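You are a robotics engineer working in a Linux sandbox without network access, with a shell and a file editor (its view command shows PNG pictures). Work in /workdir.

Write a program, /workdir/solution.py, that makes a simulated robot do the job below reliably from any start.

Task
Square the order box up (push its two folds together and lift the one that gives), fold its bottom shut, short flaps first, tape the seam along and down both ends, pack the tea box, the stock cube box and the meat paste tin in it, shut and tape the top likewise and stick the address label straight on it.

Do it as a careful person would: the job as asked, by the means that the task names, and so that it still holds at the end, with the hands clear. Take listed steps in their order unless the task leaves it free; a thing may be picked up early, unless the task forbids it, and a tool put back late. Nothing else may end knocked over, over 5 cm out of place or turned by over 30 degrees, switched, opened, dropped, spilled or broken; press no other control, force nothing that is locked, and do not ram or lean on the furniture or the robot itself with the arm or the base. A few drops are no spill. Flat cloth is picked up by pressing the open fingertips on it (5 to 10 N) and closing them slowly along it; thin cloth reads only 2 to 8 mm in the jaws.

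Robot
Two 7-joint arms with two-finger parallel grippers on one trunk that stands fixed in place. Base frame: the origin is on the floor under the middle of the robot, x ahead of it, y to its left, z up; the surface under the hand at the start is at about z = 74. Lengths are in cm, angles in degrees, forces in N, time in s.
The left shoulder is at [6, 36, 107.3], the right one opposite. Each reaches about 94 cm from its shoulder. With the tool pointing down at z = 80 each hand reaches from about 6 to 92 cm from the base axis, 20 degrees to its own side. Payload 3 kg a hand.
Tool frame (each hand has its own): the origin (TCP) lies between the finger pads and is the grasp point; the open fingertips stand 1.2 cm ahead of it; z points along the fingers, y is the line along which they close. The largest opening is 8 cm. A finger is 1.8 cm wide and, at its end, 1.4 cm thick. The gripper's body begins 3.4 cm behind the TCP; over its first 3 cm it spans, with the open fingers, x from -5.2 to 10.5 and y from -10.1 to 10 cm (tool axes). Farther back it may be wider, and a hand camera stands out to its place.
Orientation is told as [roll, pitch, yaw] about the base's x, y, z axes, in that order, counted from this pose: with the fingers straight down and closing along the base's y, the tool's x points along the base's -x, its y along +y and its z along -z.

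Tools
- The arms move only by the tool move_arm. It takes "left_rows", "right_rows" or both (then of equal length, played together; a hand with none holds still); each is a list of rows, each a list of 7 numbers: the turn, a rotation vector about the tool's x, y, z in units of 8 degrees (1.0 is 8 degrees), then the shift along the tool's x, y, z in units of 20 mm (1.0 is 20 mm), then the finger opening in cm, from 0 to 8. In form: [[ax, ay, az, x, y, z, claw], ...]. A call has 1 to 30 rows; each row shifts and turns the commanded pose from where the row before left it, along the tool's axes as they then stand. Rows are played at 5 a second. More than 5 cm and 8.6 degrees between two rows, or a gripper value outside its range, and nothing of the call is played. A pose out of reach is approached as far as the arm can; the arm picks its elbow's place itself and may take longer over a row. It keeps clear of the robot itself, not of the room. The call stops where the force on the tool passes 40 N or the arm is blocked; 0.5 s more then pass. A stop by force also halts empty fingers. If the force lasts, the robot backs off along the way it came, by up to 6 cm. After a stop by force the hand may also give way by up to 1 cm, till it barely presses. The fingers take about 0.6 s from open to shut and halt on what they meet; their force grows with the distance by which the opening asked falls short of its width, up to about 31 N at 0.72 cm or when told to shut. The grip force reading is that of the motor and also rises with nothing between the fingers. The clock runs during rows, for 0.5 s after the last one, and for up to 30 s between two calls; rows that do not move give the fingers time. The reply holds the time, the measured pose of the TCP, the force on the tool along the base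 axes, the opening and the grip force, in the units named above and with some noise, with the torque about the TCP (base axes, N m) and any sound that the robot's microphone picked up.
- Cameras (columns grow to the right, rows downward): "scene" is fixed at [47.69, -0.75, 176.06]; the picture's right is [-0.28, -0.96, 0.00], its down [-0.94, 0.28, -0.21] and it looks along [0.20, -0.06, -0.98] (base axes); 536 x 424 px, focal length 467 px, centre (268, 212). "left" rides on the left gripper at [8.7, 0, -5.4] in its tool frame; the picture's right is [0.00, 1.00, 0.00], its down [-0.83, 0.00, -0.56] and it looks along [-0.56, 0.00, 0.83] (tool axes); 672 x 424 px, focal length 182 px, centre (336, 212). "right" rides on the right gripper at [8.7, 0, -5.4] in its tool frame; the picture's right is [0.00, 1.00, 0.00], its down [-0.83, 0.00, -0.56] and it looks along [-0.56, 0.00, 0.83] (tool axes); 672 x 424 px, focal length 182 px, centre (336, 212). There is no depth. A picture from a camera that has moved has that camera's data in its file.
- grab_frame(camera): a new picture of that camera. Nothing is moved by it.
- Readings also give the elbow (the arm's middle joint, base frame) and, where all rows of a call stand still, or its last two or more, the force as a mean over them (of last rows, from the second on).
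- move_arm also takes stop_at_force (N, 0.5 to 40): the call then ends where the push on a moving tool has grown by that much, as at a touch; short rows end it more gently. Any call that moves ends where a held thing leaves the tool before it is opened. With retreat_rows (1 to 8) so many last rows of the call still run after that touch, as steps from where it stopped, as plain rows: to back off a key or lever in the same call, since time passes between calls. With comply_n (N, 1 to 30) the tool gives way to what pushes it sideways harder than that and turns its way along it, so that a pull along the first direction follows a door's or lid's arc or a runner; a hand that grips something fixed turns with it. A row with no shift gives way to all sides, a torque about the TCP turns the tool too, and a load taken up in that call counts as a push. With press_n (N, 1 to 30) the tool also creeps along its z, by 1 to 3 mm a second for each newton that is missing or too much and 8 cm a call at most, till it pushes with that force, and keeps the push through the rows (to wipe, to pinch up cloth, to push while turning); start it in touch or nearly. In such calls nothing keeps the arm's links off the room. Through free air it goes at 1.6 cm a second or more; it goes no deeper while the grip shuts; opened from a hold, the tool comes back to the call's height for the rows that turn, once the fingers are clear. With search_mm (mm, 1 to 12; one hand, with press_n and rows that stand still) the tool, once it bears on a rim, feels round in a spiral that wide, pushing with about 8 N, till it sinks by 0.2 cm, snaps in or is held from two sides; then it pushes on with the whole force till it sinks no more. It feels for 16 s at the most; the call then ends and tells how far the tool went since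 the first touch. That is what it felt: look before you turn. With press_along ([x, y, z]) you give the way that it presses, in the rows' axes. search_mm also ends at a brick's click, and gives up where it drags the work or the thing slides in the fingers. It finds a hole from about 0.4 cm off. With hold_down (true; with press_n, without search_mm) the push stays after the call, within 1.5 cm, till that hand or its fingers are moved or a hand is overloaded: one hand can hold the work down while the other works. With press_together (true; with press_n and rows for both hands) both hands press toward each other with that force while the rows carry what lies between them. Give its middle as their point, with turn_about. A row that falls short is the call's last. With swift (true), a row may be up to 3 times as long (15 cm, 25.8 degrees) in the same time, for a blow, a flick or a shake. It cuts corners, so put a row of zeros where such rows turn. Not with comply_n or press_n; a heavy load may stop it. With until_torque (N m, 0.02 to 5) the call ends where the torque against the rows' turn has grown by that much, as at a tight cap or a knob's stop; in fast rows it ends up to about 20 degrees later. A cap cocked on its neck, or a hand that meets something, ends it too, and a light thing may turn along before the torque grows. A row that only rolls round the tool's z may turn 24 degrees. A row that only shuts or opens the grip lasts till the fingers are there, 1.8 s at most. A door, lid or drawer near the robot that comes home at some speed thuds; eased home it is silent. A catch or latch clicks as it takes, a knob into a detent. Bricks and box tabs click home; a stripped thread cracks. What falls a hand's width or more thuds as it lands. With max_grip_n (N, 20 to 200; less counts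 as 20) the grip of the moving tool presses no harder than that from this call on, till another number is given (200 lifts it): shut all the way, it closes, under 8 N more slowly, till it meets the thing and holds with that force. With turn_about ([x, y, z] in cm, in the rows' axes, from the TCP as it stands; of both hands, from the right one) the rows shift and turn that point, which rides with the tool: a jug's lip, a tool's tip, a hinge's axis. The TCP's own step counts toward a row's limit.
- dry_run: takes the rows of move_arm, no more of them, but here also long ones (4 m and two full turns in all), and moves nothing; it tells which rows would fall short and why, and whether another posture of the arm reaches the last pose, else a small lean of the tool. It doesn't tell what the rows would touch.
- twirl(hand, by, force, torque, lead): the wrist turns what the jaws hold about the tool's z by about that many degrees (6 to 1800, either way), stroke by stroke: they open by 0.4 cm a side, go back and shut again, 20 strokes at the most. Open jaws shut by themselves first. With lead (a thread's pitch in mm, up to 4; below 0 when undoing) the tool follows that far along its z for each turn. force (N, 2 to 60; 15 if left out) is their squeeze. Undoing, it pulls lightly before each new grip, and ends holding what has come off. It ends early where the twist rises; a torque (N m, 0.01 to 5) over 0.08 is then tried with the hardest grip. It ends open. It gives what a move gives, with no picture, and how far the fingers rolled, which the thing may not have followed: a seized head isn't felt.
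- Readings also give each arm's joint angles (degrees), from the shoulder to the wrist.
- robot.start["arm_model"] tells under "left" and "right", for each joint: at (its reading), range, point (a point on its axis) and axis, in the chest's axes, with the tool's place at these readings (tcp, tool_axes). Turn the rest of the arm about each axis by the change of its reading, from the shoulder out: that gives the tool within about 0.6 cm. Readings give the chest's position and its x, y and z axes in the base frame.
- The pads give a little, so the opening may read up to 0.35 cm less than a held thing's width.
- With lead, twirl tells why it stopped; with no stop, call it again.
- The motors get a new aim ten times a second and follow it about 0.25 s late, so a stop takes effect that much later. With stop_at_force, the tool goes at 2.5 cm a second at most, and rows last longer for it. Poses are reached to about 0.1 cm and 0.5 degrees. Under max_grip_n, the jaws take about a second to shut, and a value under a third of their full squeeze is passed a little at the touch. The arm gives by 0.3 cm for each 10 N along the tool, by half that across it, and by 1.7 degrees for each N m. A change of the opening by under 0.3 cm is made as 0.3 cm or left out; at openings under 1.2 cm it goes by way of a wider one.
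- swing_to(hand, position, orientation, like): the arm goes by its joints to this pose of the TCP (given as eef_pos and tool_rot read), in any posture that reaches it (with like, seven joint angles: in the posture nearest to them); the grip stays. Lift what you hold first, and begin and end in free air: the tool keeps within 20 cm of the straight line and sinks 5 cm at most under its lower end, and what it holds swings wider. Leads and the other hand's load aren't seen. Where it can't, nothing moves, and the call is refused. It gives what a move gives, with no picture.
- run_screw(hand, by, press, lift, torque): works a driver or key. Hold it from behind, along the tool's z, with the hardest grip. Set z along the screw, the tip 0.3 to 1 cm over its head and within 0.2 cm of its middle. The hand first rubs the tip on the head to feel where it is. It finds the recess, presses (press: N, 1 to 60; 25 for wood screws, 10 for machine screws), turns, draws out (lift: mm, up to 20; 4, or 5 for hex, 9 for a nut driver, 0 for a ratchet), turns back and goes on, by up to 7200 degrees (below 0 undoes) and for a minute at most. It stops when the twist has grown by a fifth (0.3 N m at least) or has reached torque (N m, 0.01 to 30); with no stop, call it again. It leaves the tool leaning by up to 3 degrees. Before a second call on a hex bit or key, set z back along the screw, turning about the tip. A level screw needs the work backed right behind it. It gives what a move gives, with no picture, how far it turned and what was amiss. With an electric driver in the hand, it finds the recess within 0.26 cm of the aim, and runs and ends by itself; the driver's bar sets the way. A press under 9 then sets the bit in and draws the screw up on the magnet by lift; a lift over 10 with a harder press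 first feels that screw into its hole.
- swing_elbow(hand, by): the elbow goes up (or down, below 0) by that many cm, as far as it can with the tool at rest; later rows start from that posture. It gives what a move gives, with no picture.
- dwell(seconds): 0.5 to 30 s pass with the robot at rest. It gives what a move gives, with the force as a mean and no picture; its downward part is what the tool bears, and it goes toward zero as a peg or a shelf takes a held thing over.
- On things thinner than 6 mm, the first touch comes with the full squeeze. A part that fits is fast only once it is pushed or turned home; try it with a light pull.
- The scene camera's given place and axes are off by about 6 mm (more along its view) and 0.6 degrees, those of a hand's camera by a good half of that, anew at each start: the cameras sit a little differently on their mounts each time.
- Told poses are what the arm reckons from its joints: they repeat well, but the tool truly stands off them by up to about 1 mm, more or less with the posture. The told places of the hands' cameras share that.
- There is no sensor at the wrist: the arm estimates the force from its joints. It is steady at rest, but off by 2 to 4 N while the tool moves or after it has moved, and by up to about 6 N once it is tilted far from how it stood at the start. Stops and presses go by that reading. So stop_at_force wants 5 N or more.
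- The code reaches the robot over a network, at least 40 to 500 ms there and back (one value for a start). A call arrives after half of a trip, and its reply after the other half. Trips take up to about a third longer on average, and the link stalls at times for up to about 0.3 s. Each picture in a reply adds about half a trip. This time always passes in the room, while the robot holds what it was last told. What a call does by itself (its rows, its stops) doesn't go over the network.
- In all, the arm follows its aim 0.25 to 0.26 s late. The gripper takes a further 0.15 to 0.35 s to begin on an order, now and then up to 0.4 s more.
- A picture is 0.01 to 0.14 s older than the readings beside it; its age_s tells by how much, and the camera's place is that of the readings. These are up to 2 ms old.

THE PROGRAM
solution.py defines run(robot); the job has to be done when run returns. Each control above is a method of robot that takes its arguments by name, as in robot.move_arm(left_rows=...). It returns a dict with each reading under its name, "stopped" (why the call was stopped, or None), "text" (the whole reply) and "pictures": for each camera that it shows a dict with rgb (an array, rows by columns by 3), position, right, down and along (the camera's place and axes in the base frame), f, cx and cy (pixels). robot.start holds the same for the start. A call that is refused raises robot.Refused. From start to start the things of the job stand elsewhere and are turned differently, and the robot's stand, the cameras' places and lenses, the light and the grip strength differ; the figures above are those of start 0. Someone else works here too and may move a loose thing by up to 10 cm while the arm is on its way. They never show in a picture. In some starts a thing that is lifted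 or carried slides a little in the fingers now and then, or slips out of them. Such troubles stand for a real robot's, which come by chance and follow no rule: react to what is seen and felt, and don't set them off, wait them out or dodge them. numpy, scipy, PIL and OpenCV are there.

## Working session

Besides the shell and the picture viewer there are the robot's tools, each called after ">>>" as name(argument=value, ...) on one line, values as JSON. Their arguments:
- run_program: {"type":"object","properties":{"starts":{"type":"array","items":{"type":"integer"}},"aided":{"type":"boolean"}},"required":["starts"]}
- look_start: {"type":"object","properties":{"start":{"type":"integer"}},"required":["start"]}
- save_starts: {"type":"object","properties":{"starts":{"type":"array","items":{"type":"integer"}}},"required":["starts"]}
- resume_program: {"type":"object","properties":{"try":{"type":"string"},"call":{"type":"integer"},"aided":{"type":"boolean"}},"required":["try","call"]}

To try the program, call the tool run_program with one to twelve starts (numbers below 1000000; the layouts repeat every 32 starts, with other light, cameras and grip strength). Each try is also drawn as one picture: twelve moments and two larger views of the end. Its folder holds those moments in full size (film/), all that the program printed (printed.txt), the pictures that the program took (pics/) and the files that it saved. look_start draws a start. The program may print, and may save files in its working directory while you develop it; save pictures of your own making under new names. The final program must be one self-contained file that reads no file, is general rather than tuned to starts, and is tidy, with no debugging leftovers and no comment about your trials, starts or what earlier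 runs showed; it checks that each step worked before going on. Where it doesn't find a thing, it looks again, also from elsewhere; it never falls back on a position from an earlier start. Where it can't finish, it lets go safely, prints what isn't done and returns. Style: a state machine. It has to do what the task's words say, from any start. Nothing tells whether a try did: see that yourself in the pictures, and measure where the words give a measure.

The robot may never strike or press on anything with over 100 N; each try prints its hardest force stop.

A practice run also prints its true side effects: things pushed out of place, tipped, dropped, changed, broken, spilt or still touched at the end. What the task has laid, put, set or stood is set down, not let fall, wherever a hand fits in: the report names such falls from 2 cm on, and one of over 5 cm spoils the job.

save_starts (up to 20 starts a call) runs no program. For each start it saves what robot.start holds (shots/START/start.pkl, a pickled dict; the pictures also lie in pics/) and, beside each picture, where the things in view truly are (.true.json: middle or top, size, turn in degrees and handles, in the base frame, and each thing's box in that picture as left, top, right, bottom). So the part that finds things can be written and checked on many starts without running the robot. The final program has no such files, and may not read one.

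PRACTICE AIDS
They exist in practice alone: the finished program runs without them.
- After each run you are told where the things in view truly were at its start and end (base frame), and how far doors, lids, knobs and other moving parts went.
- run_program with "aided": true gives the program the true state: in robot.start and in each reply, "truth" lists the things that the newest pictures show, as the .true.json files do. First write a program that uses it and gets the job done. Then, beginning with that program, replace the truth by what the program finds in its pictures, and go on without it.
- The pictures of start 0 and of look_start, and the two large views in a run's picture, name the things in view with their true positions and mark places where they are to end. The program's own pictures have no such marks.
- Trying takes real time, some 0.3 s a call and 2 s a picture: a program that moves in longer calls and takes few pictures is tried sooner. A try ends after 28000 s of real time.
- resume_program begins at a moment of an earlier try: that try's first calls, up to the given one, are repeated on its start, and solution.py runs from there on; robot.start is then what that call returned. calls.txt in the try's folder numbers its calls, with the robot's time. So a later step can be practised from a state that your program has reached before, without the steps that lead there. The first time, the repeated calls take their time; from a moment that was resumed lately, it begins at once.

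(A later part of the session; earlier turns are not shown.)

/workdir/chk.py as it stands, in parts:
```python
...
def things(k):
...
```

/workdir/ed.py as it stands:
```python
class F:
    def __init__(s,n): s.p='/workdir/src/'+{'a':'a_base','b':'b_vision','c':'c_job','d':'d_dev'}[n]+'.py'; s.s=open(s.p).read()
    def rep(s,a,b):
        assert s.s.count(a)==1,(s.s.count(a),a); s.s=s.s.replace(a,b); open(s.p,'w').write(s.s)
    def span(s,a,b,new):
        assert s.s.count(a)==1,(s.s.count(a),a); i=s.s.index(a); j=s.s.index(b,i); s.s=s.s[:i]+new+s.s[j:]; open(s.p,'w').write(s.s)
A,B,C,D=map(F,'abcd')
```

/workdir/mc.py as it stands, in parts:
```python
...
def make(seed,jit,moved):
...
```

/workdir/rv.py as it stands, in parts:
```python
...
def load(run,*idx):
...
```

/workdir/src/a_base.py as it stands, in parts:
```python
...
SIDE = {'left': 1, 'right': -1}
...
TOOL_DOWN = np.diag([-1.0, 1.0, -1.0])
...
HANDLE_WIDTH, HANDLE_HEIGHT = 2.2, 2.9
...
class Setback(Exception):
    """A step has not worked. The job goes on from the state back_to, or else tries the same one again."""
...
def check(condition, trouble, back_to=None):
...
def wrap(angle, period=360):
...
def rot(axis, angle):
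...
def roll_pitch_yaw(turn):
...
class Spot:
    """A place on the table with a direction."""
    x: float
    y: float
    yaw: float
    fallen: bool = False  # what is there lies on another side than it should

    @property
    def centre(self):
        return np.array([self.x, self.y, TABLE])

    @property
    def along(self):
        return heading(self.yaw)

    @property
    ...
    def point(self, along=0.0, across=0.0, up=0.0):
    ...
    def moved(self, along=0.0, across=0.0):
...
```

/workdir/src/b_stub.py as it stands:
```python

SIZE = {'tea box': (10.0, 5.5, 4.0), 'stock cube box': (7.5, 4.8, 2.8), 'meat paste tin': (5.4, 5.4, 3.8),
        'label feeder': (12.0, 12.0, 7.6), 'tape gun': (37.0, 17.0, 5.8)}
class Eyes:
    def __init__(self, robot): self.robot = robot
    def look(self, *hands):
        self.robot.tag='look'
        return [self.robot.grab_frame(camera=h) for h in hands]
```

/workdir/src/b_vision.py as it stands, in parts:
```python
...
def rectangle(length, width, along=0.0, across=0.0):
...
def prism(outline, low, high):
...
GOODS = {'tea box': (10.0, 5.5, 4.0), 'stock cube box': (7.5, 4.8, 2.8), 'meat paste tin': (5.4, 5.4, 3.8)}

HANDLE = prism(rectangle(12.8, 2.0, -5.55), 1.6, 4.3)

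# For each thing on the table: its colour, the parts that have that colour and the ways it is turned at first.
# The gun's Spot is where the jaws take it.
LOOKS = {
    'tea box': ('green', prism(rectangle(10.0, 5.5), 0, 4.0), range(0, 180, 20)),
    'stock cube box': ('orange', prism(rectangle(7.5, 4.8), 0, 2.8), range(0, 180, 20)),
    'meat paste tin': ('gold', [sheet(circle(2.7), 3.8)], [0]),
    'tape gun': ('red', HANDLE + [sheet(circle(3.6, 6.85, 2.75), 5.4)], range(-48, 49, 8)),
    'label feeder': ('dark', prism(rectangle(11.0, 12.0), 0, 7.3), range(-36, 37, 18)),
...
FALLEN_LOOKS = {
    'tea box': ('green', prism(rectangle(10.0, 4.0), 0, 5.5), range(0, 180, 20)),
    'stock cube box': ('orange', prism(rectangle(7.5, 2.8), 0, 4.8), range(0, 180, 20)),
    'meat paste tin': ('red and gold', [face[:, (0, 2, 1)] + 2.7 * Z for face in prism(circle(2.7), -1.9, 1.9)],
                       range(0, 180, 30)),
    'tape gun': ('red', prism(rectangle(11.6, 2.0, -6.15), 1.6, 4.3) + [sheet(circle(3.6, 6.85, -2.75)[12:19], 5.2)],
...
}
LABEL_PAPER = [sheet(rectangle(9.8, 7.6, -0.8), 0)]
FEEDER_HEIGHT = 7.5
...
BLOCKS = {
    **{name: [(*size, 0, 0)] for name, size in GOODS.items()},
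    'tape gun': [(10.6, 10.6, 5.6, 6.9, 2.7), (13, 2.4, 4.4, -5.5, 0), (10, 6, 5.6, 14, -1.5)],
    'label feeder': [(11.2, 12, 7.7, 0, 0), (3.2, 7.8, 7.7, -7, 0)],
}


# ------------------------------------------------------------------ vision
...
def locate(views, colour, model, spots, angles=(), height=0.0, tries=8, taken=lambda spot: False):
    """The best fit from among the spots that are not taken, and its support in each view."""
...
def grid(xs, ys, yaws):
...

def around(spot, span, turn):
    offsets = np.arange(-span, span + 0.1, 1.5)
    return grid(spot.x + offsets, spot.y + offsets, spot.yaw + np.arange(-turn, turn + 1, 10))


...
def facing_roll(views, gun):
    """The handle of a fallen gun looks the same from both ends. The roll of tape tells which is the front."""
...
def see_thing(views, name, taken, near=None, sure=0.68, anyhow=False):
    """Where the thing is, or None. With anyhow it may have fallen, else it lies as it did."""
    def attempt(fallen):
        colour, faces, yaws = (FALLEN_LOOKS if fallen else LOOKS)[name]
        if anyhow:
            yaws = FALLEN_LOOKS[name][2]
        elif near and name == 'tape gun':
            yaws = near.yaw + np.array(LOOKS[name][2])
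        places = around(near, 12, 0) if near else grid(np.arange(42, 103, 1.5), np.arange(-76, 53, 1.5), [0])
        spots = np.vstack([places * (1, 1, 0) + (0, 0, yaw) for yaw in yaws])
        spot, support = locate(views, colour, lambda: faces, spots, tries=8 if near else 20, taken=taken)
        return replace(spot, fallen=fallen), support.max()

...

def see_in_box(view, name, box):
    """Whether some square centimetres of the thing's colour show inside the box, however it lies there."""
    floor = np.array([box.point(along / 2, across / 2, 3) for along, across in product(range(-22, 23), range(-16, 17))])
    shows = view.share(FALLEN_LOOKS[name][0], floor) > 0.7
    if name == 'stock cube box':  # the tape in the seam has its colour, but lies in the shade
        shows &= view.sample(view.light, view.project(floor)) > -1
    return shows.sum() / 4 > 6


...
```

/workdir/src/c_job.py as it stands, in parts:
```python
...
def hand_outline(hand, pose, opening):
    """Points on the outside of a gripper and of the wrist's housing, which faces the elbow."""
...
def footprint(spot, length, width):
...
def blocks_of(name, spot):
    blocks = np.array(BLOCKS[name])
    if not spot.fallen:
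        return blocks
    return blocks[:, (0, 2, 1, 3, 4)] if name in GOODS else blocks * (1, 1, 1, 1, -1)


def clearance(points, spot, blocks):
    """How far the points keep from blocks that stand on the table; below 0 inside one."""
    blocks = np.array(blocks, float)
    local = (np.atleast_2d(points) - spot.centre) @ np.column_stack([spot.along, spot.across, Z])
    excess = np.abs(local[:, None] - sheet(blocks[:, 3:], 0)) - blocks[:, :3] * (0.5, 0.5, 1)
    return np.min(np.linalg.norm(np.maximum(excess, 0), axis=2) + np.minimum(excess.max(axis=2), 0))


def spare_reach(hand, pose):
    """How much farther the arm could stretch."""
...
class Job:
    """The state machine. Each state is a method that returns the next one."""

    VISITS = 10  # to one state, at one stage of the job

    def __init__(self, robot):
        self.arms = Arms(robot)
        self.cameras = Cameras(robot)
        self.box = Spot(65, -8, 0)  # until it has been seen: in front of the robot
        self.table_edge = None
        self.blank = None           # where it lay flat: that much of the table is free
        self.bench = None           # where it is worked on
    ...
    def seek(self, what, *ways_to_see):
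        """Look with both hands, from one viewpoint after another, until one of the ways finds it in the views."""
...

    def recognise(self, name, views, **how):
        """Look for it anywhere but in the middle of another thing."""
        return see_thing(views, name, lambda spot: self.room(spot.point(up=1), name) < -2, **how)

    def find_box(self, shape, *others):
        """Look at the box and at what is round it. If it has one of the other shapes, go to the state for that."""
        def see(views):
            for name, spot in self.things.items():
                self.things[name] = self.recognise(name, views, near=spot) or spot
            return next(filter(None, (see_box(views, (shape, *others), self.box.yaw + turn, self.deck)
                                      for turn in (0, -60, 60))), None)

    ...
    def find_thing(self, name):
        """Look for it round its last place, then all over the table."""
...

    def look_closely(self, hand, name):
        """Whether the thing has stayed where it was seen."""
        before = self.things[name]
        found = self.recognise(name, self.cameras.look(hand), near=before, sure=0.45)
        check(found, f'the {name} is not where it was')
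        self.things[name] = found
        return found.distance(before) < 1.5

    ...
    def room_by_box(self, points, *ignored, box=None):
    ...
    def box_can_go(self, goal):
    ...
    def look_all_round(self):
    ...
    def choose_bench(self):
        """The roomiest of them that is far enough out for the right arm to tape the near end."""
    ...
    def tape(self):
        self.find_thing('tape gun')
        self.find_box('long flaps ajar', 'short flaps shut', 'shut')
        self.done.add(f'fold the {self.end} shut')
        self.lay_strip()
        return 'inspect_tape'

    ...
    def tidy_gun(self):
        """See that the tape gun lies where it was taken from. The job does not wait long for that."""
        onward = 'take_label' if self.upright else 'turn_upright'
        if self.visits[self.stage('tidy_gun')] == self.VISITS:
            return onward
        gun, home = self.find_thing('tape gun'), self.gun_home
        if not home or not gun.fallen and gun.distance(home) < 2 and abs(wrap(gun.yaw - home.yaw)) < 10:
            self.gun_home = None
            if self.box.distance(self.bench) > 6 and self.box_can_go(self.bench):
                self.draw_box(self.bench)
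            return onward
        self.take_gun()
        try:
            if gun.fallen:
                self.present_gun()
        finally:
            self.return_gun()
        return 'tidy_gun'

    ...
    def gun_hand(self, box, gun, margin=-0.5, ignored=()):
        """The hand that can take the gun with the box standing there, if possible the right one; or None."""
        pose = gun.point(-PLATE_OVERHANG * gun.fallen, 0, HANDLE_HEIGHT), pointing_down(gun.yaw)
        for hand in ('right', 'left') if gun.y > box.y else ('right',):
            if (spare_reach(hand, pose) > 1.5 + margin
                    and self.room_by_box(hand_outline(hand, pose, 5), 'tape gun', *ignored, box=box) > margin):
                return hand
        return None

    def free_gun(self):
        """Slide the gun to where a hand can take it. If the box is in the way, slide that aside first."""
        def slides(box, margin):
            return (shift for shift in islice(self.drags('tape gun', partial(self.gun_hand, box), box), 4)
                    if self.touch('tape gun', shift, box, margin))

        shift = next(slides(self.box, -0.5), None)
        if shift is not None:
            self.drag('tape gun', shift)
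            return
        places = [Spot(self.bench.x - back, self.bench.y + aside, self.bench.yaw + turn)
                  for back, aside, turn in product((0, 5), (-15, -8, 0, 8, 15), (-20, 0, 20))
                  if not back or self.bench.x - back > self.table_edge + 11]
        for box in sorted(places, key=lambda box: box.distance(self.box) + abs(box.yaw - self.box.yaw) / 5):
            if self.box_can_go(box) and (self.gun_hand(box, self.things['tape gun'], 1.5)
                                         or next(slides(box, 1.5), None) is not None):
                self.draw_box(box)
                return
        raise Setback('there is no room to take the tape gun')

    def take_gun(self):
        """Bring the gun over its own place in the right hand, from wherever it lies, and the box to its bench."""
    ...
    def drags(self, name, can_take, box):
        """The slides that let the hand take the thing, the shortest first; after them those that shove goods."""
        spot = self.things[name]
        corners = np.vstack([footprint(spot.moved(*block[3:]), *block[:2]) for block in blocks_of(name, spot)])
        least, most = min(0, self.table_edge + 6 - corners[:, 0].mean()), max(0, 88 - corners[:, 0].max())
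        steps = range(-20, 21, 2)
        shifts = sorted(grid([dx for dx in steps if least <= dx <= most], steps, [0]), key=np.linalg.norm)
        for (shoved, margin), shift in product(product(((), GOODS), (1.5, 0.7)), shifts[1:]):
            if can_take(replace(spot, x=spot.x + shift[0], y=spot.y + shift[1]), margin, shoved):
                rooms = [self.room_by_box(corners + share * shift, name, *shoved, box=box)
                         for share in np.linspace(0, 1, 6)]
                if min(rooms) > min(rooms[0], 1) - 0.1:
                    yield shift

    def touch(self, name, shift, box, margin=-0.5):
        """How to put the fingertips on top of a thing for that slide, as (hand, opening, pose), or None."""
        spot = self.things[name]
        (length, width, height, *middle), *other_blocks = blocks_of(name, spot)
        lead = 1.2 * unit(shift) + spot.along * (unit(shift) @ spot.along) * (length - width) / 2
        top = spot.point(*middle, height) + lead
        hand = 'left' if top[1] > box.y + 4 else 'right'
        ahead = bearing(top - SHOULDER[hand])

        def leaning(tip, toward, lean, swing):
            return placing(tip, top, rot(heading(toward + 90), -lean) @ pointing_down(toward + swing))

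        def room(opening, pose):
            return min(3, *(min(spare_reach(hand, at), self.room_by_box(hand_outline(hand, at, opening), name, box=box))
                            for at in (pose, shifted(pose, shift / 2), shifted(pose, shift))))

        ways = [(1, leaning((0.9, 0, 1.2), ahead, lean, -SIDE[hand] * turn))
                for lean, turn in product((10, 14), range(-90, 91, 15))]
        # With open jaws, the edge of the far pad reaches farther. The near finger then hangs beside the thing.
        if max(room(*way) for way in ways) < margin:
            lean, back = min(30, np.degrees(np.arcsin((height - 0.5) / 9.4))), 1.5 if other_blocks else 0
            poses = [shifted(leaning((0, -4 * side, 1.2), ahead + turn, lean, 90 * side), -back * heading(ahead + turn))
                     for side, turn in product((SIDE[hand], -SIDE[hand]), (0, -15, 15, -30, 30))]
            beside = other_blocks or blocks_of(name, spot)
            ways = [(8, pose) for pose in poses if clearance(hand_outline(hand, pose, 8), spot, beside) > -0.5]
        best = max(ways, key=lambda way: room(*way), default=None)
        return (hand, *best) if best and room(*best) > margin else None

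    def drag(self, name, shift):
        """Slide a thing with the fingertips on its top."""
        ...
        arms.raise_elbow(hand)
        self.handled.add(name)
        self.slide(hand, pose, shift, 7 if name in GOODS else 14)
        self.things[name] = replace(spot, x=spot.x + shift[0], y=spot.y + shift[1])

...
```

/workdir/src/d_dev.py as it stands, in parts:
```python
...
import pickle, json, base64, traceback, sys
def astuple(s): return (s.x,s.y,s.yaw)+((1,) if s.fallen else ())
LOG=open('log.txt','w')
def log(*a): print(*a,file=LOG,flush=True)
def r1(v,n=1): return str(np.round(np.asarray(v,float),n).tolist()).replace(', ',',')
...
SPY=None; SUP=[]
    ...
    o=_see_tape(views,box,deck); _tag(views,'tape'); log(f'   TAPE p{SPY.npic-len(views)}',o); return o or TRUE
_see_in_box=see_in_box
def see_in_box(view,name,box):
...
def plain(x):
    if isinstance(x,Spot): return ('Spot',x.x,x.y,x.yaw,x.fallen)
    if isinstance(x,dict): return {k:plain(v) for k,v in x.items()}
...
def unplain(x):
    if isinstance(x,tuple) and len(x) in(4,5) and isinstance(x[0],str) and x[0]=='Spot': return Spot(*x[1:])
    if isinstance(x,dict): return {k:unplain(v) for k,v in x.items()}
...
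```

View /workdir/v/a.png

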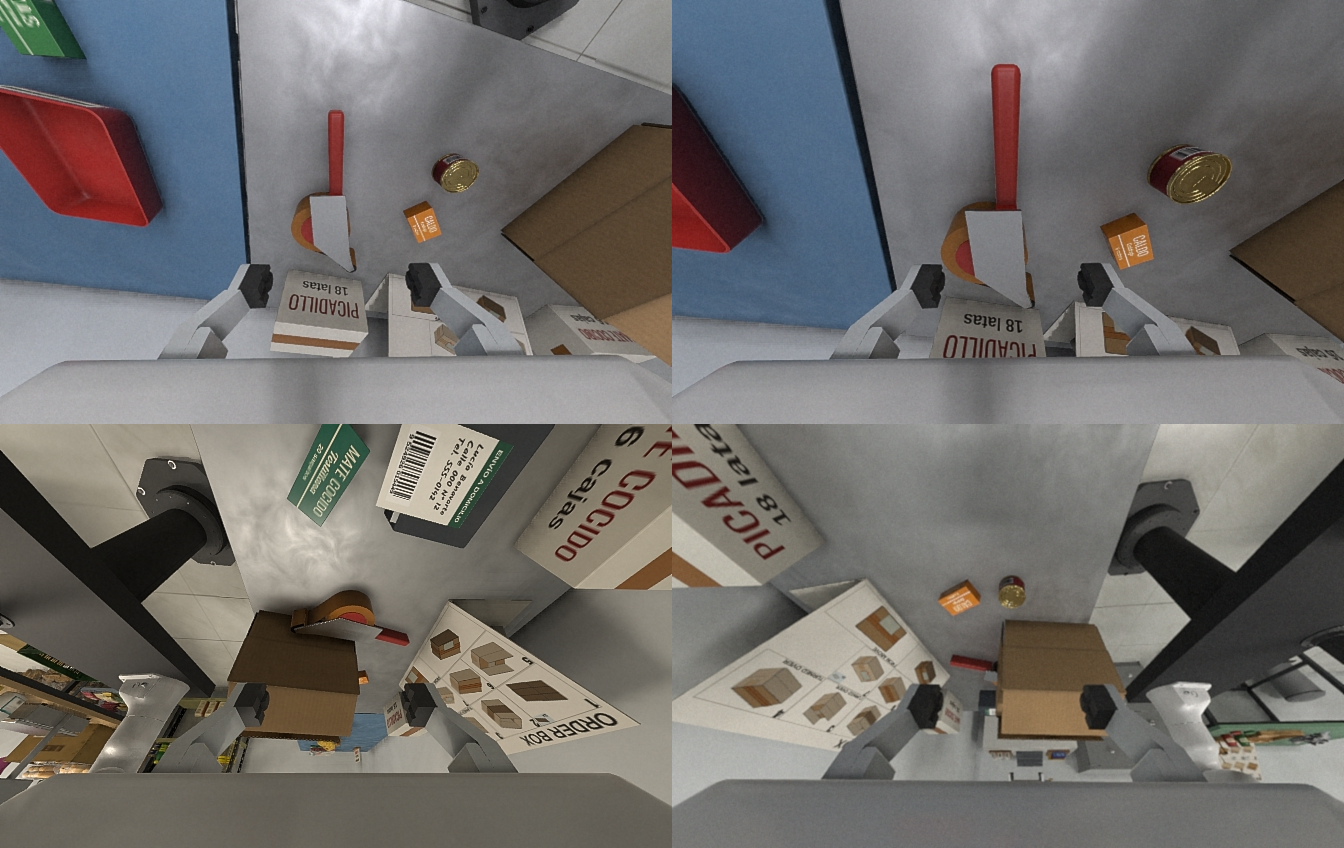

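```bash
cd /workdir; sed -i "s/{'old'.*}.items()/{'old':FALLEN_LOOKS['tape gun'][1],'2':model(2,2.55,0,-0.35),'0':model(0,2.55,0,-0.35),'0s':model(0,2.55,0,-1.2)}.items()/" t.py; python t.py; sed -n 1,50p src/b_vision.py | head -30; sed -n '/^def see_thing/,/^def see_in_box/p' src/b_vision.py >/dev/null; cat mg.py | head -50
```

```text
123_start14
  old: 78.0,5.0,163 [0.39 0.   0.24 0.22 0.16 0.   0.39 0.75 0.5  0.51 0.68 0.  ] mean 0.32
  2: 78.2,5.0,163 [0.51 0.   0.54 0.66 0.18 0.   0.64 0.78 0.52 0.54 0.71 0.  ] mean 0.42
  0: 78.1,5.1,162 [0.52 0.   0.53 0.59 0.16 0.   0.6  0.72 0.55 0.51 0.67 0.  ] mean 0.40
  0s: 78.1,5.0,162 [0.53 0.   0.56 0.6  0.15 0.   0.66 0.71 0.57 0.55 0.71 0.  ] mean 0.42
119_start224
  old: 68.5,-57.7,12 [0.73 0.93 0.95 0.81] mean 0.85
  2: 68.9,-57.7,12 [0.4  0.65 0.93 0.77] mean 0.69
  0: 68.6,-57.7,12 [0.27 0.75 0.93 0.8 ] mean 0.69
  0s: 68.5,-57.7,12 [0.19 0.83 0.91 0.8 ] mean 0.68


# ------------------------------------------------------------------ models
# A model is a list of convex faces in the frame of its Spot: along, across, up.

def rectangle(length, width, along=0.0, across=0.0):
    return np.array([(1, 1), (-1, 1), (-1, -1), (1, -1)]) * (length / 2, width / 2) + (along, across)


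def circle(radius, along=0.0, across=0.0):
    return np.array([(along + radius * cosd(a), across + radius * sind(a)) for a in range(0, 360, 18)])


def sheet(outline, height):
    return np.column_stack([outline, np.full(len(outline), height)])


def prism(outline, low, high):
    bottom, top = sheet(outline, low), sheet(outline, high)
    return [top] + [np.array([bottom[k - 1], bottom[k], top[k], top[k - 1]]) for k in range(len(top))]


def section(shear):
    """The corners of the box, seen along its tube."""
    signs = rectangle(2, 2)
    return signs @ [[LENGTH / 2 + BOARD * sind(shear), 0], [HALF_WIDTH * cosd(shear), WIDTH / 2 * sind(shear) + BOARD]]


def flaps(rim, angles, outward=Z):
    """The flaps on a rim, counted left, near, right, far. At 0 they go on from the walls, at 90 they are shut."""
# offline Monte Carlo of the dropped-gun planner
from mc import *
def sample(seed,region):
    k,j,g=make(seed,0,0); j.upright=bool(g.integers(2))
    if j.upright:
        for n in GOODS: del j.things[n]
        j.bench=j.choose_bench()
    j.box=replace(j.bench); b=j.box; j.gun_home=j.things['tape gun']; j.handled={'tape gun'}
    for _ in range(3000):
        p={'home':j.gun_home.centre,'beside':b.point(4,-28),'far':b.point(g.uniform(10,18),g.uniform(-20,5)),'left':b.point(0,19)}[region]
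        t=Spot(p[0]+g.normal()*8,p[1]+g.normal()*8,g.uniform(-144,216),bool(g.random()<.35)); c=corners('tape gun',t)
        if j.room(c,'tape gun')>0 and clearance(c,b,[(24.7,17.7,20,0,0)])>0 and t.point(3.5)[0]>j.table_edge+3 and c[:,0].max()<j.table_edge+52: j.things['tape gun']=t; return k,j
    return k,None
class Done(Exception): pass
def trial(a):
    k,j=sample(*a); ev=[]; worst=0
    if not j: return a,k,None,['none'],0,None
    s0=j.things['tape gun']
    def drag(name,shift,*r):
        check(j.touch(name,shift,j.box),'no touch'); s=j.things[name]; j.things[name]=replace(s,x=s.x+shift[0]*.95,y=s.y+shift[1]*.95); ev.append(f'drag {shift[:2]}')
    def draw_box(goal): j.box=goal; ev.append(f'box {goal.x:.0f},{goal.y:.0f}')
    def stop(*a,**k): raise Done
    j.drag=drag; j.draw_box=draw_box; j.park=lambda h:None
    def lift(hand,*a): ev.append(hand); raise Done
    j.grasp_gun=lift
    class A: travel=staticmethod(stop)
    j.arms=A
    for v in range(9):
        t1=time.time()
        try: j.take_gun()
        except Done: return a,k,None,ev,worst,s0
        except Setback as e:
            worst=max(worst,time.time()-t1)
            if 'no room' in str(e) or 'no touch' in str(e): return a,k,str(e),ev,worst,(s0,j.bench)
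    return a,k,'loops',ev,worst,(s0,j.bench)
if __name__=='__main__':
    n=int(sys.argv[1])
    for region in sys.argv[3:] or ('home','beside','far','left'):
        with Pool(os.cpu_count()) as p: R=p.map(trial,[(s,region) for s in range(n)],chunksize=1)
        bad=[r for r in R if r[2]]; cnt=lambda w:sum(any(w in e for e in r[3]) for r in R)
        print(f'{region}: {len(bad)}/{n} stuck; drags {cnt("drag")} box {cnt("box")} left {cnt("left")} none {cnt("none")} worst {max(r[4] for r in R):.0f}s')
        for r in bad[:int(sys.argv[2])]: print('   ',r[0][0],r[2][17:],r[3],'gun %.0f,%.0f,%.0f,%d'%(r[5][0].x,r[5][0].y,r[5][0].yaw,r[5][0].fallen),'box %.0f,%.0f'%(r[5][1].x,r[5][1].y))
```

```bash
cd /workdir; cp -r src v/src_119; python - <<'E'
from ed import *
A.rep('''    fallen: bool = False  # what is there lies on another side than it should
''','''    fallen: bool = False   # what is there lies on another side than it should
    on_edge: bool = False  # it is the tape gun and stands on its roll, with its higher end behind
''')
B.rep('''LABEL_PAPER = ''','''# The handle of a gun that stands on its roll: with its nose on the table, and with the handle's end on it.
HANDLES_ON_EDGE = [[(face - (6.85, 2.75, HANDLE_HEIGHT)) @ (rot(Y, pitch) @ rot(X, roll)).T + 5.2 * Z for face in HANDLE]
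                   for pitch, roll in ((49, -90), (201, 90))]
LABEL_PAPER = ''')
B.rep('''    'label feeder': [(11.2, 12, 7.7, 0, 0), (3.2, 7.8, 7.7, -7, 0)],
}
''','''    'label feeder': [(11.2, 12, 7.7, 0, 0), (3.2, 7.8, 7.7, -7, 0)],
}
BLOCKS_ON_EDGE = [(6, 6, 10.2, 1.5, 0), (9, 6, 22, -7, 0), (14, 6, 7, 11.5, 0)]
''')
B.rep('''def around(spot, span, turn):''','''def all_over(yaws):
    return grid(np.arange(42, 103, 1.5), np.arange(-76, 53, 1.5), yaws)


def around(spot, span, turn):''')
B.rep('''around(near, 12, 0) if near else grid(np.arange(42, 103, 1.5), np.arange(-76, 53, 1.5), [0])''','''around(near, 12, 0) if near else all_over([0])''')
B.rep('''def see_in_box(view''','''def see_dropped_gun(views, taken):
    """Where the gun is and how it lies or stands, or None. It takes views from several sides to tell."""
    def attempt(faces, height=0.0, **how):
        spot, support = locate(views, 'red', lambda: faces, all_over(range(-144, 216, 9)), height=height, taken=taken)
        return replace(spot, **how), support

    spot, support = max(attempt(LOOKS['tape gun'][1]), attempt(FALLEN_LOOKS['tape gun'][1], -0.4, fallen=True),
                        *(attempt(faces, fallen=True, on_edge=True) for faces in HANDLES_ON_EDGE),
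                        key=lambda found: found[1].mean())
    if spot.fallen and not spot.on_edge:
        spot = facing_roll(views, spot)
    return spot if np.sum(support > 0.45) >= 3 else None


def see_in_box(view''')
C.rep('''    blocks = np.array(BLOCKS[name])
''','''    blocks = np.array(BLOCKS_ON_EDGE if spot.on_edge else BLOCKS[name])
''')
C.rep('''    def recognise(self, name, views, **how):
        """Look for it anywhere but in the middle of another thing."""
        return see_thing(views, name, lambda spot: self.room(spot.point(up=1), name) < -2, **how)
''','''    def taken(self, name, spot):
        """Whether that is the middle of another thing."""
        return self.room(spot.point(up=1), name) < -2

    def recognise(self, name, views, **how):
        return see_thing(views, name, partial(self.taken, name), **how)
''')
C.rep('''    def look_closely(self, hand, name):''','''    def find_gun(self):
        """Once it has been carried, it may have fallen anywhere. If it stands on its edge, lay it over."""
        name = 'tape gun'
        if name not in self.handled:
            return self.find_thing(name)
        try:
            gun = self.seek(name, partial(self.recognise, name, near=self.things[name], anyhow=True, sure=0.85))
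        except Setback:
            gun = see_dropped_gun(self.look_all_round(), partial(self.taken, name))
        check(gun, 'the tape gun is not to be seen')
        self.things[name] = gun
        if gun.on_edge:
            self.free_gun()
            raise Setback('the tape gun stood on its edge')
        return gun

    def look_closely(self, hand, name):''')
C.rep('''        self.find_thing('tape gun')
        self.find_box('long flaps ajar', ''','''        self.find_gun()
        self.find_box('long flaps ajar', ''')
C.rep('''        self.find_thing('tape gun')
        box = self.find_box('shut', ''','''        self.find_gun()
        box = self.find_box('shut', ''')
C.rep('''gun, home = self.find_thing('tape gun'), self.gun_home''','''gun, home = self.find_gun(), self.gun_home''')
C.span('''    def free_gun(self):''','''        places = [Spot(self.bench.x''','''    def topples(self, box):
        """The slides that lay a standing gun over, clear of the box and on the table; the one with more room first."""
        gun = self.things['tape gun']

        def room(side, *ignored):
            landed = [footprint(gun.moved(along, side * (3 + height / 2)), length, height)
                      for length, _, height, along, _ in BLOCKS_ON_EDGE]
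            return min(self.room_by_box(np.vstack(landed), 'tape gun', *ignored, box=box) + 2,
                       gun.point(0, 8 * side)[0] - self.table_edge - 3, 90 - gun.point(0, 8 * side)[0])

        return [7 * side * gun.across for side in sorted((1, -1), key=room, reverse=True) if room(side, *GOODS) > 0]

    def free_gun(self):
        """Lay the gun over, or slide it to where a hand can take it. If the box is in the way, slide that aside first."""
        gun = self.things['tape gun']

        def slides(box, margin):
            shifts = self.topples(box) if gun.on_edge else self.drags('tape gun', partial(self.gun_hand, box), box)
            return (shift for shift in islice(shifts, 4) if self.touch('tape gun', shift, box, margin))

        shift = next(slides(self.box, -0.5), None)
        if shift is not None:
            self.drag('tape gun', shift)
            return
''')
C.rep('''            if self.box_can_go(box) and (self.gun_hand(box, self.things['tape gun'], 1.5)
''','''            if self.box_can_go(box) and (not gun.on_edge and self.gun_hand(box, gun, 1.5)
''')
C.rep('''        ways = [(1, leaning((0.9, 0, 1.2), ahead, lean, -SIDE[hand] * turn))
                for lean, turn in product((10, 14), range(-90, 91, 15))]
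        # With open jaws, the edge of the far pad reaches farther. The near finger then hangs beside the thing.
        if max(room(*way) for way in ways) < margin:
''','''        ways = [(1, leaning((0.9, 0, 1.2), ahead, lean, -SIDE[hand] * turn))
                for lean, turn in product((10, 14), range(-90, 91, 15))]
        if spot.on_edge:
            ways = [way for way in ways if clearance(hand_outline(hand, way[1], 1), spot, other_blocks) > 0]
        # With open jaws, the edge of the far pad reaches farther. The near finger then hangs beside the thing.
        elif max(room(*way) for way in ways) < margin:
''')
C.rep('''7 if name in GOODS else 14)''','''7 if name in GOODS or spot.on_edge else 14)''')
C.rep('VISITS = 10','VISITS = 12')
D.rep('''def astuple(s): return (s.x,s.y,s.yaw)+((1,) if s.fallen else ())''','''def astuple(s): return (s.x,s.y,s.yaw)+((1+s.on_edge,) if s.fallen else ())''')
D.rep('''_see_in_box=see_in_box''','''_see_dropped_gun=see_dropped_gun
def see_dropped_gun(views,taken):
    o=_see_dropped_gun(views,taken); t=SPY.truth.get('red tape gun'); m=[round(float(np.mean(json.loads(x))),2) for x in SUP]; SUP.clear()
    log(f'   DROPPED p{SPY.npic-len(views)}',o and r1(astuple(o)),m,t and (t['centre'],t['yaw'],t['tilt'],t['handles'])); return o
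_see_in_box=see_in_box''')
D.rep("return ('Spot',x.x,x.y,x.yaw,x.fallen)","return ('Spot',x.x,x.y,x.yaw,x.fallen,x.on_edge)")
D.rep("len(x) in(4,5)","len(x) in(4,5,6)")
E
cat > t.py <<'E'
from rv import *
import time
def unplain(x):
    if isinstance(x,tuple) and len(x) in(4,5,6) and isinstance(x[0],str) and x[0]=='Spot': return Spot(*x[1:])
    if isinstance(x,dict): return {k:unplain(v) for k,v in x.items()}
    return x
for run,st in (('122_start1','121_start1/state_132'),('123_start14','121_start14/state_124'),('124_start26','121_start26/state_132')):
    B=unplain(pickle.load(open(f'runs/{st}.pkl','rb'))); j=Job.__new__(Job); j.__dict__.update(B['job'])
    v,fs=load(run,*range(2,14)); t=time.time()
    g=see_dropped_gun(v,partial(j.taken,'tape gun')); print(run,g,f'{time.time()-t:.0f}s',j.box,j.table_edge)
    j.things['tape gun']=g
    def drag(name,shift):
        h,o,p=j.touch(name,shift,j.box); print('  drag',shift.round(1),h,o,p[0].round(1),np.round(roll_pitch_yaw(p[1]@TOOL_DOWN))); raise SystemExit
    def draw(goal): print('  box',goal); j.box=goal
    j.drag=drag; j.draw_box=draw
    try:
        for _ in range(3):
            if g.on_edge: print('  topples',j.topples(j.box))
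            elif j.gun_hand(j.box,g): print('  hand',j.gun_hand(j.box,g)); break
            j.free_gun()
    except (SystemExit,Setback) as e: print('  ',e)
E
python t.py
```

```text
122_start1 Spot(x=np.float64(64.01281250293736), y=np.float64(13.935383029205312), yaw=np.float64(196.0256479376373), fallen=True, on_edge=True) 27s Spot(x=np.float64(62.816086062973596), y=np.float64(-4.089209056147308), yaw=np.float64(-10.846278089010212), fallen=False, on_edge=False) 54.5
  topples []
   there is no room to take the tape gun
123_start14 Spot(x=np.float64(78.53145992120878), y=np.float64(6.0873535390971), yaw=np.float64(154.99999999999997), fallen=True, on_edge=False) 26s Spot(x=np.float64(62.270224549326294), y=np.float64(0.8192061205651534), yaw=np.float64(-13.172174150547818), fallen=False, on_edge=False) 49.5
  drag [-18.  18.   0.] left 8 [69.  16.5 78.6] [  30.   -0. -140.]
   
124_start26 Spot(x=np.float64(81.51581993053361), y=np.float64(10.780393630510988), yaw=np.float64(-55.93302682480967), fallen=True, on_edge=True) 27s Spot(x=np.float64(62.09820935536524), y=np.float64(-5.877755482315078), yaw=np.float64(-13.428600303972786), fallen=False, on_edge=False) 44.5
  topples [array([5.79868355, 3.9211311 , 0.        ])]
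   there is no room to take the tape gun
```

```bash
cd /workdir; python - <<'E'
from ed import *
A.rep('''    fallen: bool = False   # what is there lies on another side than it should
    on_edge: bool = False  # it is the tape gun and stands on its roll, with its higher end behind
''','''    fallen: bool = False  # what is there lies on another side than it should
    pitch: int = 0        # if it is the tape gun standing on its roll: how far its nose points down
''')
B.span('''# The handle of a gun that stands''','LABEL_PAPER = ','')
B.rep('''BLOCKS_ON_EDGE = [(6, 6, 10.2, 1.5, 0), (9, 6, 22, -7, 0), (14, 6, 7, 11.5, 0)]
''','''# The same for a gun that stands on its roll and its nose, or on its roll and its handle, by its pitch.
BLOCKS_ON_EDGE = {49: [(6, 6, 10.2, 1.5, 0), (9, 4, 22, -7, 0), (9, 6, 8, 9, 0)],
                  -21: [(6, 6, 10.3, -1, 0), (6, 6, 16, 6.5, 0), (15, 4, 8, -11.5, 0)]}
''')
B.rep('''HANDLE = prism(rectangle(12.8, 2.0, -5.55), 1.6, 4.3)
''','''HANDLE = prism(rectangle(12.8, 2.0, -5.55), 1.6, 4.3)
ROLL, ROLL_RADIUS = np.array([6.85, 2.75, HANDLE_HEIGHT]), 5.2  # of tape, on the gun
''')
B.span('''def see_dropped_gun''','def see_in_box','''def see_dropped_gun(views, taken):
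    """Where the gun is and how it lies or stands, or None. It takes views from several sides to tell."""
    def attempt(faces, height=0.0, **how):
        spot, _ = locate(views, 'red', lambda: faces, all_over(range(-144, 216, 9)), height=height, taken=taken)
        spot, support = locate(views, 'red', lambda: faces, around(spot, 0, 0), height=height)
        return replace(spot, **how), support

    def on_edge(pitch):
        turn = rot(Y, pitch) @ rot(X, -90)
        return attempt([(face - ROLL) @ turn.T for face in HANDLE], ROLL_RADIUS, fallen=True, pitch=pitch)

    spot, support = max(attempt(LOOKS['tape gun'][1]), attempt(FALLEN_LOOKS['tape gun'][1], -0.4, fallen=True),
                        *map(on_edge, BLOCKS_ON_EDGE), key=lambda found: found[1].mean())
    if spot.fallen and not spot.pitch:
        spot = facing_roll(views, spot)
    return spot if np.sum(support > 0.45) >= 3 else None


''')
C.rep("BLOCKS_ON_EDGE if spot.on_edge else BLOCKS[name]","BLOCKS_ON_EDGE.get(spot.pitch, BLOCKS[name])")
C.rep('''def clearance(points, spot, blocks):''','''def outline_of(name, spot):
    return np.vstack([footprint(spot.moved(*block[3:]), *block[:2]) for block in blocks_of(name, spot)])


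def clearance(points, spot, blocks):''')
C.rep('''        corners = np.vstack([footprint(spot.moved(*block[3:]), *block[:2]) for block in blocks_of(name, spot)])
''','''        corners = outline_of(name, spot)
''')
C.rep('''        self.things[name] = gun
        if gun.on_edge:
            self.free_gun()
            raise Setback('the tape gun stood on its edge')
        return gun''','''        self.things[name] = gun
        return gun''')
C.rep("it may have fallen anywhere. If it stands on its edge, lay it over.","it may have fallen anywhere and anyhow.")
C.rep('''                self.things[name] = self.recognise(name, views, near=spot) or spot''','''                self.things[name] = not spot.pitch and self.recognise(name, views, near=spot) or spot''')
C.rep('''            if (spare_reach(hand, pose) > 1.5 + margin
''','''            if (not gun.pitch and spare_reach(hand, pose) > 1.5 + margin
''')
C.rep("(not gun.on_edge and self.gun_hand(box, gun, 1.5)\n                                         or next","(self.gun_hand(box, gun, 1.5) or next")
C.span('''        def room(side, *ignored):
            landed''','''    def free_gun''','''        def room(side, *ignored):
            roll = gun.point(0, side * (ROLL_RADIUS + HANDLE_HEIGHT))
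            laid = Spot(*roll[:2], gun.yaw - side * gun.pitch).moved(-ROLL[0], side * ROLL[1])
            outline = outline_of('tape gun', replace(laid, fallen=side > 0))
            return min(self.room_by_box(outline, 'tape gun', *ignored, box=box) + 2,
                       roll[0] - self.table_edge - 3, 92 - roll[0])

        return [7 * side * gun.across for side in sorted((1, -1), key=room, reverse=True) if room(side, *GOODS) > 0]

''')
C.rep("if gun.on_edge else self.drags","if gun.pitch else self.drags")
C.rep("        if spot.on_edge:\n","        if spot.pitch:\n")
C.rep("or spot.on_edge else 14","or spot.pitch else 14")
D.rep("((1+s.on_edge,) if s.fallen else ())","((s.pitch or 1,) if s.fallen else ())")
D.rep("x.fallen,x.on_edge","x.fallen,x.pitch")
E
sed -i 's/g.on_edge/g.pitch/; s/    j.things\[.tape gun.\]=g/    j.things["tape gun"]=g; j.box=see_box(load(run,0,1)[0],["long flaps ajar"],j.box.yaw,j.deck)[1]/' t.py; python t.py | sed 's/np.float64//g' | cut -c1-250
cat > mg2.py <<'E'
from mg import *
def sample(seed,region):
    k,j,g=make(seed,0,0); j.upright=bool(g.integers(2))
    if j.upright:
        for n in GOODS: del j.things[n]
        j.bench=j.choose_bench()
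    j.box=replace(j.bench); b=j.box; j.gun_home=j.things['tape gun']; j.handled={'tape gun'}
    for _ in range(3000):
        p={'beside':b.point(4,-28),'far':b.point(g.uniform(16,22),g.uniform(-15,3)),'left':b.point(0,19)}[region]
        t=Spot(p[0]+g.normal()*9,p[1]+g.normal()*4,b.yaw+180*g.integers(2)+g.normal()*30,True,int(g.choice([49,49,-21]))); c=outline_of('tape gun',t)
        if j.room(c,'tape gun')>0 and clearance(c,b,[(24.7,17.7,20,0,0)])>0 and c[:,0].min()>j.table_edge-2 and c[:,0].max()<j.table_edge+52: j.things['tape gun']=t; return k,j
    return k,None
def trial(a):
    k,j=sample(*a); ev=[]
    if not j: return a,'none',ev,None
    s0=j.things['tape gun']
    def drag(name,shift):
        s=j.things[name]
        if s.pitch:
            side=int(np.sign(shift@s.across)); r=s.point(0,side*8.1)
            j.things[name]=replace(Spot(*r[:2],wrap(s.yaw-side*s.pitch-36)+36).moved(-6.85,side*2.75),fallen=side>0); ev.append('topple'+('!' if j.room(outline_of(name,j.things[name]),name)<-1 else ''))
        else: j.things[name]=replace(s,x=s.x+shift[0]*.95,y=s.y+shift[1]*.95); ev.append('drag')
    def draw_box(goal): j.box=goal; ev.append('box')
    j.drag=drag; j.draw_box=draw_box; j.park=lambda h:None
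    def lift(hand,*a): ev.append(hand); raise Done
    j.grasp_gun=lift
    for v in range(9):
        try: j.take_gun()
        except Done: return a,None,ev,s0
        except Setback as e:
            if 'no room' in str(e):
                g=j.things['tape gun']
                return a,('standing: '+('no landing' if not j.topples(j.box) else 'no touch')) if g.pitch else 'lying',ev,s0
    return a,'loops',ev,s0
if __name__=='__main__':
    for region in sys.argv[2:]:
        with Pool(os.cpu_count()) as p: R=p.map(trial,[(s,region) for s in range(int(sys.argv[1]))],chunksize=1)
        print(region,dict(Counter(r[1] for r in R)),dict(Counter(' '.join(r[2]) for r in R if not r[1]).most_common(7)))
E
time python mg2.py 64 left beside far
```

```text
122_start1 Spot(x=(64.0148120624585), y=(13.929056221761082), yaw=(196.05970276648887), fallen=True, pitch=49) 25s Spot(x=(62.816086062973596), y=(-4.089209056147308), yaw=(-10.846278089010212), fallen=False, pitch=0) 54.5
  topples []
  box Spot(x=(62.5), y=(-12.549330624871288), yaw=-12, fallen=False, pitch=0)
  topples [array([ 1.93647195, -6.7268177 ,  0.        ])]
  drag [ 1.9 -6.7  0. ] left 1 [62.3 11.6 85.4] [  14.   -0. -113.]
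   
123_start14 Spot(x=(77.96955802984361), y=(4.929676144976988), yaw=(163.4529756682167), fallen=True, pitch=0) 26s Spot(x=(62.270224549326294), y=(0.8192061205651534), yaw=(-13.172174150547818), fallen=False, pitch=0) 49.5
  drag [-2. 12.  0.] left 8 [66.7 12.7 78.6] [  30.    0. -111.]
   
124_start26 Spot(x=(81.49830202257118), y=(10.778902963397732), yaw=(124.14254033770274), fallen=True, pitch=-21) 26s Spot(x=(62.09820935536524), y=(-5.877755482315078), yaw=(-13.428600303972786), fallen=False, pitch=0) 44.5
  topples [array([ 5.79350695,  3.92877554, -0.        ]), array([-5.79350695, -3.92877554,  0.        ])]
   there is no room to take the tape gunmultiprocessing.pool.RemoteTraceback: 
"""
Traceback (most recent call last):
  File "/workdir/mg2.py", line 28, in trial
    try: j.take_gun()
         ~~~~~~~~~~^^
  File "<string>", line 742, in take_gun
  File "<string>", line 780, in pass_gun
AttributeError: 'Job' object has no attribute 'arms'
"""

The above exception was the direct cause of the following exception:

Traceback (most recent call last):
  File "/workdir/mg2.py", line 37, in <module>
    with Pool(os.cpu_count()) as p: R=p.map(trial,[(s,region) for s in range(int(sys.argv[1]))],chunksize=1)
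                                      ~~~~~^^^^^^^^^^^^^^^^^^^^^^^^^^^^^^^^^^^^^^^^^^^^^^^^^^^^^^^^^^^^^^^^^
AttributeError: 'Job' object has no attribute 'arms'

real	0m16.172s
user	0m27.809s
sys	0m0.062s
```

```bash
cd /workdir; python - <<'E'
from ed import *
B.rep('''{49: [(6, 6, 10.2, 1.5, 0), (9, 4, 22, -7, 0), (9, 6, 8, 9, 0)],
                  -21: [(6, 6, 10.3, -1, 0), (6, 6, 16, 6.5, 0), (15, 4, 8, -11.5, 0)]}''','''{49: [(6, 6, 10.2, 1.5, 0), (4, 3, 17, -3.5, 0), (6, 3, 22, -8.5, 0), (9, 6, 8, 9, 0)],
                  -21: [(6, 6, 10.2, -1.5, 0), (4, 6, 13.5, 4, 0), (3, 6, 16, 7.5, 0), (15, 3, 8, -11.5, 0)]}''')
E
sed -i 's/    j.grasp_gun=lift/    j.grasp_gun=lift; j.arms=None/' mg2.py; python t.py | sed 's/np.float64//g' | cut -c1-150 | tail -3; time python mg2.py 64 left beside far
```

```text
  topples [array([-5.79350695, -3.92877554,  0.        ]), array([ 5.79350695,  3.92877554, -0.        ])]
  drag [-5.8 -3.9  0. ] left 1 [80.8  8.1 85.4] [  14.   -0. -110.]
   
left {None: 55, 'standing: no landing': 5, 'lying': 2, 'standing: no touch': 2} {'box topple drag left': 9, 'topple drag left': 8, 'topple! left': 7, 'box topple drag right': 5, 'topple! drag left': 4, 'box topple right': 3, 'topple left': 3}
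beside {None: 64} {'topple right': 40, 'topple! right': 13, 'topple drag right': 9, 'topple drag drag drag drag drag right': 1, 'topple! drag right': 1}
far {None: 54, 'standing: no touch': 8, 'standing: no landing': 2} {'topple right': 12, 'topple drag right': 9, 'box topple box right': 5, 'box topple right': 5, 'topple! right': 4, 'box topple drag box right': 4, 'box topple drag right': 3}
real	0m53.808s
user	1m36.456s
sys	0m0.114s
```

```bash
cd /workdir; python mk.py -r 121_start26 132 --go --see -j --stop turn_upright
```

```text
/workdir/runs/121_start26 132
```

>>> resume_program(try="121_start26", call=132, aided=true)

```text
start 26: the program ran to its end; ended at 831 s after 316 calls; force stops 0; side effects: none; picture: runs/125_start26/film.png
truly, at the start (base frame, cm): tea box middle [56.4, 26.5, 76.0], turned -145.0 degrees; order box inside top [59.0, 4.5, 82.8], turned -90.0 degrees; stock cube box middle [66.0, -31.5, 75.4], turned -4.0 degrees; meat paste tin middle [56.0, -29.0, 75.9], turned -40.0 degrees; address label middle [69.5, 33.0, 81.5], turned -90.0 degrees; order box back bottom flap middle [54.1, -12.5, 75.2], turned to 0.0 degrees (shut 90.0, open 0.0); order box right bottom flap middle [54.5, -16.0, 74.5], turned to -0.0 degrees (shut 90.0, open 0.0); order box left bottom flap middle [54.5, 8.0, 74.9], turned to 0.0 degrees (shut 90.0, open 0.0); order box back wall middle [63.5, -12.5, 75.2], turned to 178.0 degrees (shut 90.0, open 0.0); order box right wall middle [63.5, -16.0, 74.5], turned to 2.0 degrees (shut 90.0, open 0.0); order box front bottom flap middle [54.1, 4.5, 74.2], turned to 0.0 degrees (shut 90.0, open 0.0); order box left wall middle [63.5, 8.0, 74.9], turned to 2.0 degrees (shut 90.0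, open 0.0); label feeder middle [72.1, 33.0, 77.7], turned -90.0 degrees; order box back top flap middle [72.9, -12.5, 75.2], turned to 0.0 degrees (shut 90.0, open 0.0); order box left top flap middle [72.5, 8.0, 74.9], turned to 0.0 degrees (shut 90.0, open 0.0); order box front top flap middle [72.9, 4.5, 74.2], turned to 0.0 degrees (shut 90.0, open 0.0)
truly, at the end (base frame, cm): order box middle [60.5, -15.2, 87.6], turned -10.0 degrees; tea box middle [56.4, 26.5, 76.0], turned -145.0 degrees; order box inside top [61.9, -6.6, 92.1], turned -10.0 degrees; stock cube box middle [66.0, -31.5, 75.4], turned -4.0 degrees; meat paste tin middle [55.9, -29.7, 75.9], turned -39.0 degrees; address label middle [69.5, 33.0, 81.5], turned -90.0 degrees; order box front bottom flap middle [61.2, -10.9, 92.7], turned to 90.2 degrees (shut 90.0, open 0.0); order box left bottom flap middle [54.4, -5.5, 92.2], turned to 91.7 degrees (shut 90.0, open 0.0); order box back bottom flap middle [63.3, -2.4, 92.7], turned to 90.3 degrees (shut 90.0, open 0.0); order box left wall middle [50.2, -4.6, 87.6], turned to 87.7 degrees (shut 90.0, open 0.0); order box back wall middle [64.0, 1.8, 87.6], turned to 92.3 degrees (shut 90.0, open 0.0); order box front top flap middle [60.5, -14.9, 78.3], turned to 3.6 degrees (shut 90.0, open 0.0); order box left top flap middle [50.3, -4.6, 78.6], turned to 0.6 degrees (shut 90.0, open 0.0); order box back top flap middle [63.9, 1.4, 78.3], turned to 5.4 degrees (shut 90.0, open 0.0); red tape gun middle [67.0, -45.1, 76.9], turned 10.0 degrees
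truly, parts that move: order box back bottom flap turns from 90 (shut) to 0 (open) degrees: 0 at the start, 0 to 90.4 on the way, 90.3 at the end; order box right bottom flap turns from 90 (shut) to 0 (open) degrees: -0 at the start, -0 to 94 on the way, 93.3 at the end; order box left bottom flap turns from 90 (shut) to 0 (open) degrees: 0 at the start, 0 to 93.4 on the way, 91.7 at the end; order box back wall turns from 90 (shut) to 0 (open) degrees: 178 at the start, 92.2 to 178 on the way, 92.3 at the end; order box right wall turns from 90 (shut) to 0 (open) degrees: 2 at the start, 2 to 87.7 on the way, 87.7 at the end; order box front bottom flap turns from 90 (shut) to 0 (open) degrees: 0 at the start, 0 to 90.3 on the way, 90.2 at the end; order box left wall turns from 90 (shut) to 0 (open) degrees: 2 at the start, 2 to 87.8 on the way, 87.7 at the end; order box back top flap turns from 90 (shut) to 0 (open) degrees: 0 at the start, -2.8 to 17.5 on the way, 5.4 at the end
tape: the tape gun did not lie where the right hand could take it
tape: the tape gun did not lie where the right hand could take it
tape: the tape gun did not lie where the right hand could take it
tape: the tape gun did not lie where the right hand could take it
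tape: the tape gun did not lie where the right hand could take it
tape: the box had to be slid back to its place
```

```bash
cd /workdir; python mk.py -r 121_start1 132 --go --see -j --stop turn_upright
```

```text
/workdir/runs/121_start1 132
```

>>> resume_program(try="121_start1", call=132, aided=true)

```text
start 1: the program ran to its end; ended at 928 s after 355 calls; force stops 0; side effects: none; picture: runs/126_start1/film.png
truly, at the start (base frame, cm): order box middle [73.4, 3.7, 74.2], turned -93.0 degrees; tea box middle [72.0, 21.3, 76.0], turned -172.0 degrees; order box inside top [68.9, 3.9, 82.8], turned -93.0 degrees; stock cube box middle [82.9, -30.7, 75.4], turned -84.0 degrees; meat paste tin middle [61.4, -29.2, 75.9], turned -83.0 degrees; address label middle [67.2, 33.9, 81.5], turned -52.0 degrees; order box back bottom flap middle [63.0, -12.7, 75.2], turned to 0.0 degrees (shut 90.0, open 0.0); label feeder middle [69.2, 35.5, 77.7], turned -52.0 degrees; order box back wall middle [72.4, -13.3, 75.2], turned to 178.0 degrees (shut 90.0, open 0.0); order box left bottom flap middle [64.6, 7.7, 74.9], turned to 0.0 degrees (shut 90.0, open 0.0); order box left wall middle [73.6, 7.2, 74.9], turned to 2.0 degrees (shut 90.0, open 0.0); order box front bottom flap middle [64.0, 4.2, 74.2], turned to 0.0 degrees (shut 90.0, open 0.0); order box back top flap middle [81.8, -13.8, 75.2], turned to 0.0 degrees (shut 90.0, open 0.0); order box left top flap middle [82.6, 6.7, 74.9], turned to 0.0 degrees (shut 90.0, open 0.0); order box front top flap middle [82.8, 3.1, 74.2], turned to 0.0 degrees (shut 90.0, open 0.0); red tape gun middle [84.7, -45.1, 76.9], turned 4.0 degrees
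truly, at the end (base frame, cm): order box middle [61.7, -19.9, 87.4], turned -6.0 degrees; tea box middle [72.0, 22.2, 76.0], turned -176.0 degrees; order box inside top [62.5, -11.3, 92.0], turned -6.0 degrees; stock cube box middle [82.9, -30.7, 75.4], turned -84.0 degrees; meat paste tin middle [61.4, -29.2, 75.9], turned -83.0 degrees; address label middle [67.2, 33.9, 81.5], turned -52.0 degrees; order box front bottom flap middle [62.0, -16.6, 95.1], turned to 52.3 degrees (shut 90.0, open 0.0); order box left bottom flap middle [55.0, -10.7, 92.1], turned to 90.7 degrees (shut 90.0, open 0.0); order box back bottom flap middle [63.7, -6.3, 95.2], turned to 53.3 degrees (shut 90.0, open 0.0); order box right bottom flap middle [70.7, -12.0, 91.9], turned to 93.9 degrees (shut 90.0, open 0.0); order box left wall middle [50.7, -10.0, 87.5], turned to 87.7 degrees (shut 90.0, open 0.0); order box back wall middle [64.1, -2.7, 87.6], turned to 92.3 degrees (shut 90.0, open 0.0); red tape gun middle [62.5, 15.6, 79.4], turned -104.0 degrees; order box left top flap middle [50.8, -9.9, 78.5], turned to -0.0 degrees (shut 90.0, open 0.0); order box back top flap middle [64.1, -2.5, 78.3], turned to -1.0 degrees (shut 90.0, open 0.0); order box right top flap middle [74.9, -12.4, 78.5], turned to 1.1 degrees (shut 90.0, open 0.0)
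truly, parts that move: order box back bottom flap turns from 90 (shut) to 0 (open) degrees: 0 at the start, 0 to 90.3 on the way, 53.3 at the end; order box back wall turns from 90 (shut) to 0 (open) degrees: 178 at the start, 92.3 to 178 on the way, 92.3 at the end; order box left bottom flap turns from 90 (shut) to 0 (open) degrees: 0 at the start, 0 to 90.7 on the way, 90.7 at the end; order box left wall turns from 90 (shut) to 0 (open) degrees: 2 at the start, 2 to 87.7 on the way, 87.7 at the end; order box front bottom flap turns from 90 (shut) to 0 (open) degrees: 0 at the start, 0 to 90.3 on the way, 52.3 at the end; order box back top flap turns from 90 (shut) to 0 (open) degrees: 0 at the start, -6.6 to 0.3 on the way, -1 at the end; order box left top flap turns from 90 (shut) to 0 (open) degrees: 0 at the start, 0 to 0 on the way, -0 at the end; order box front top flap turns from 90 (shut) to 0 (open) degrees: 0 at the start, 0 to 33.5 on the way, 14.5 at the end
tape: the tape gun did not lie where the right hand could take it
tape: the tape gun did not lie where the right hand could take it
tape: the tape gun did not lie where the right hand could take it
tape: the tape gun did not lie where the right hand could take it
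tape: the tape gun is not to be seen
tape: the tape gun is not to be seen
tape: the tape gun is not to be seen
tape: the tape gun is not to be seen
tape: the tape gun is not to be seen
tape: the tape gun is not to be seen
Not done: tape the bottom, pack the goods, fold the top shut, tape the top, stick the label on, put the tape gun back
```

```bash
cd /workdir; python mk.py -r 121_start14 124 --go --see -j --stop turn_upright
```

```text
/workdir/runs/121_start14 124
```

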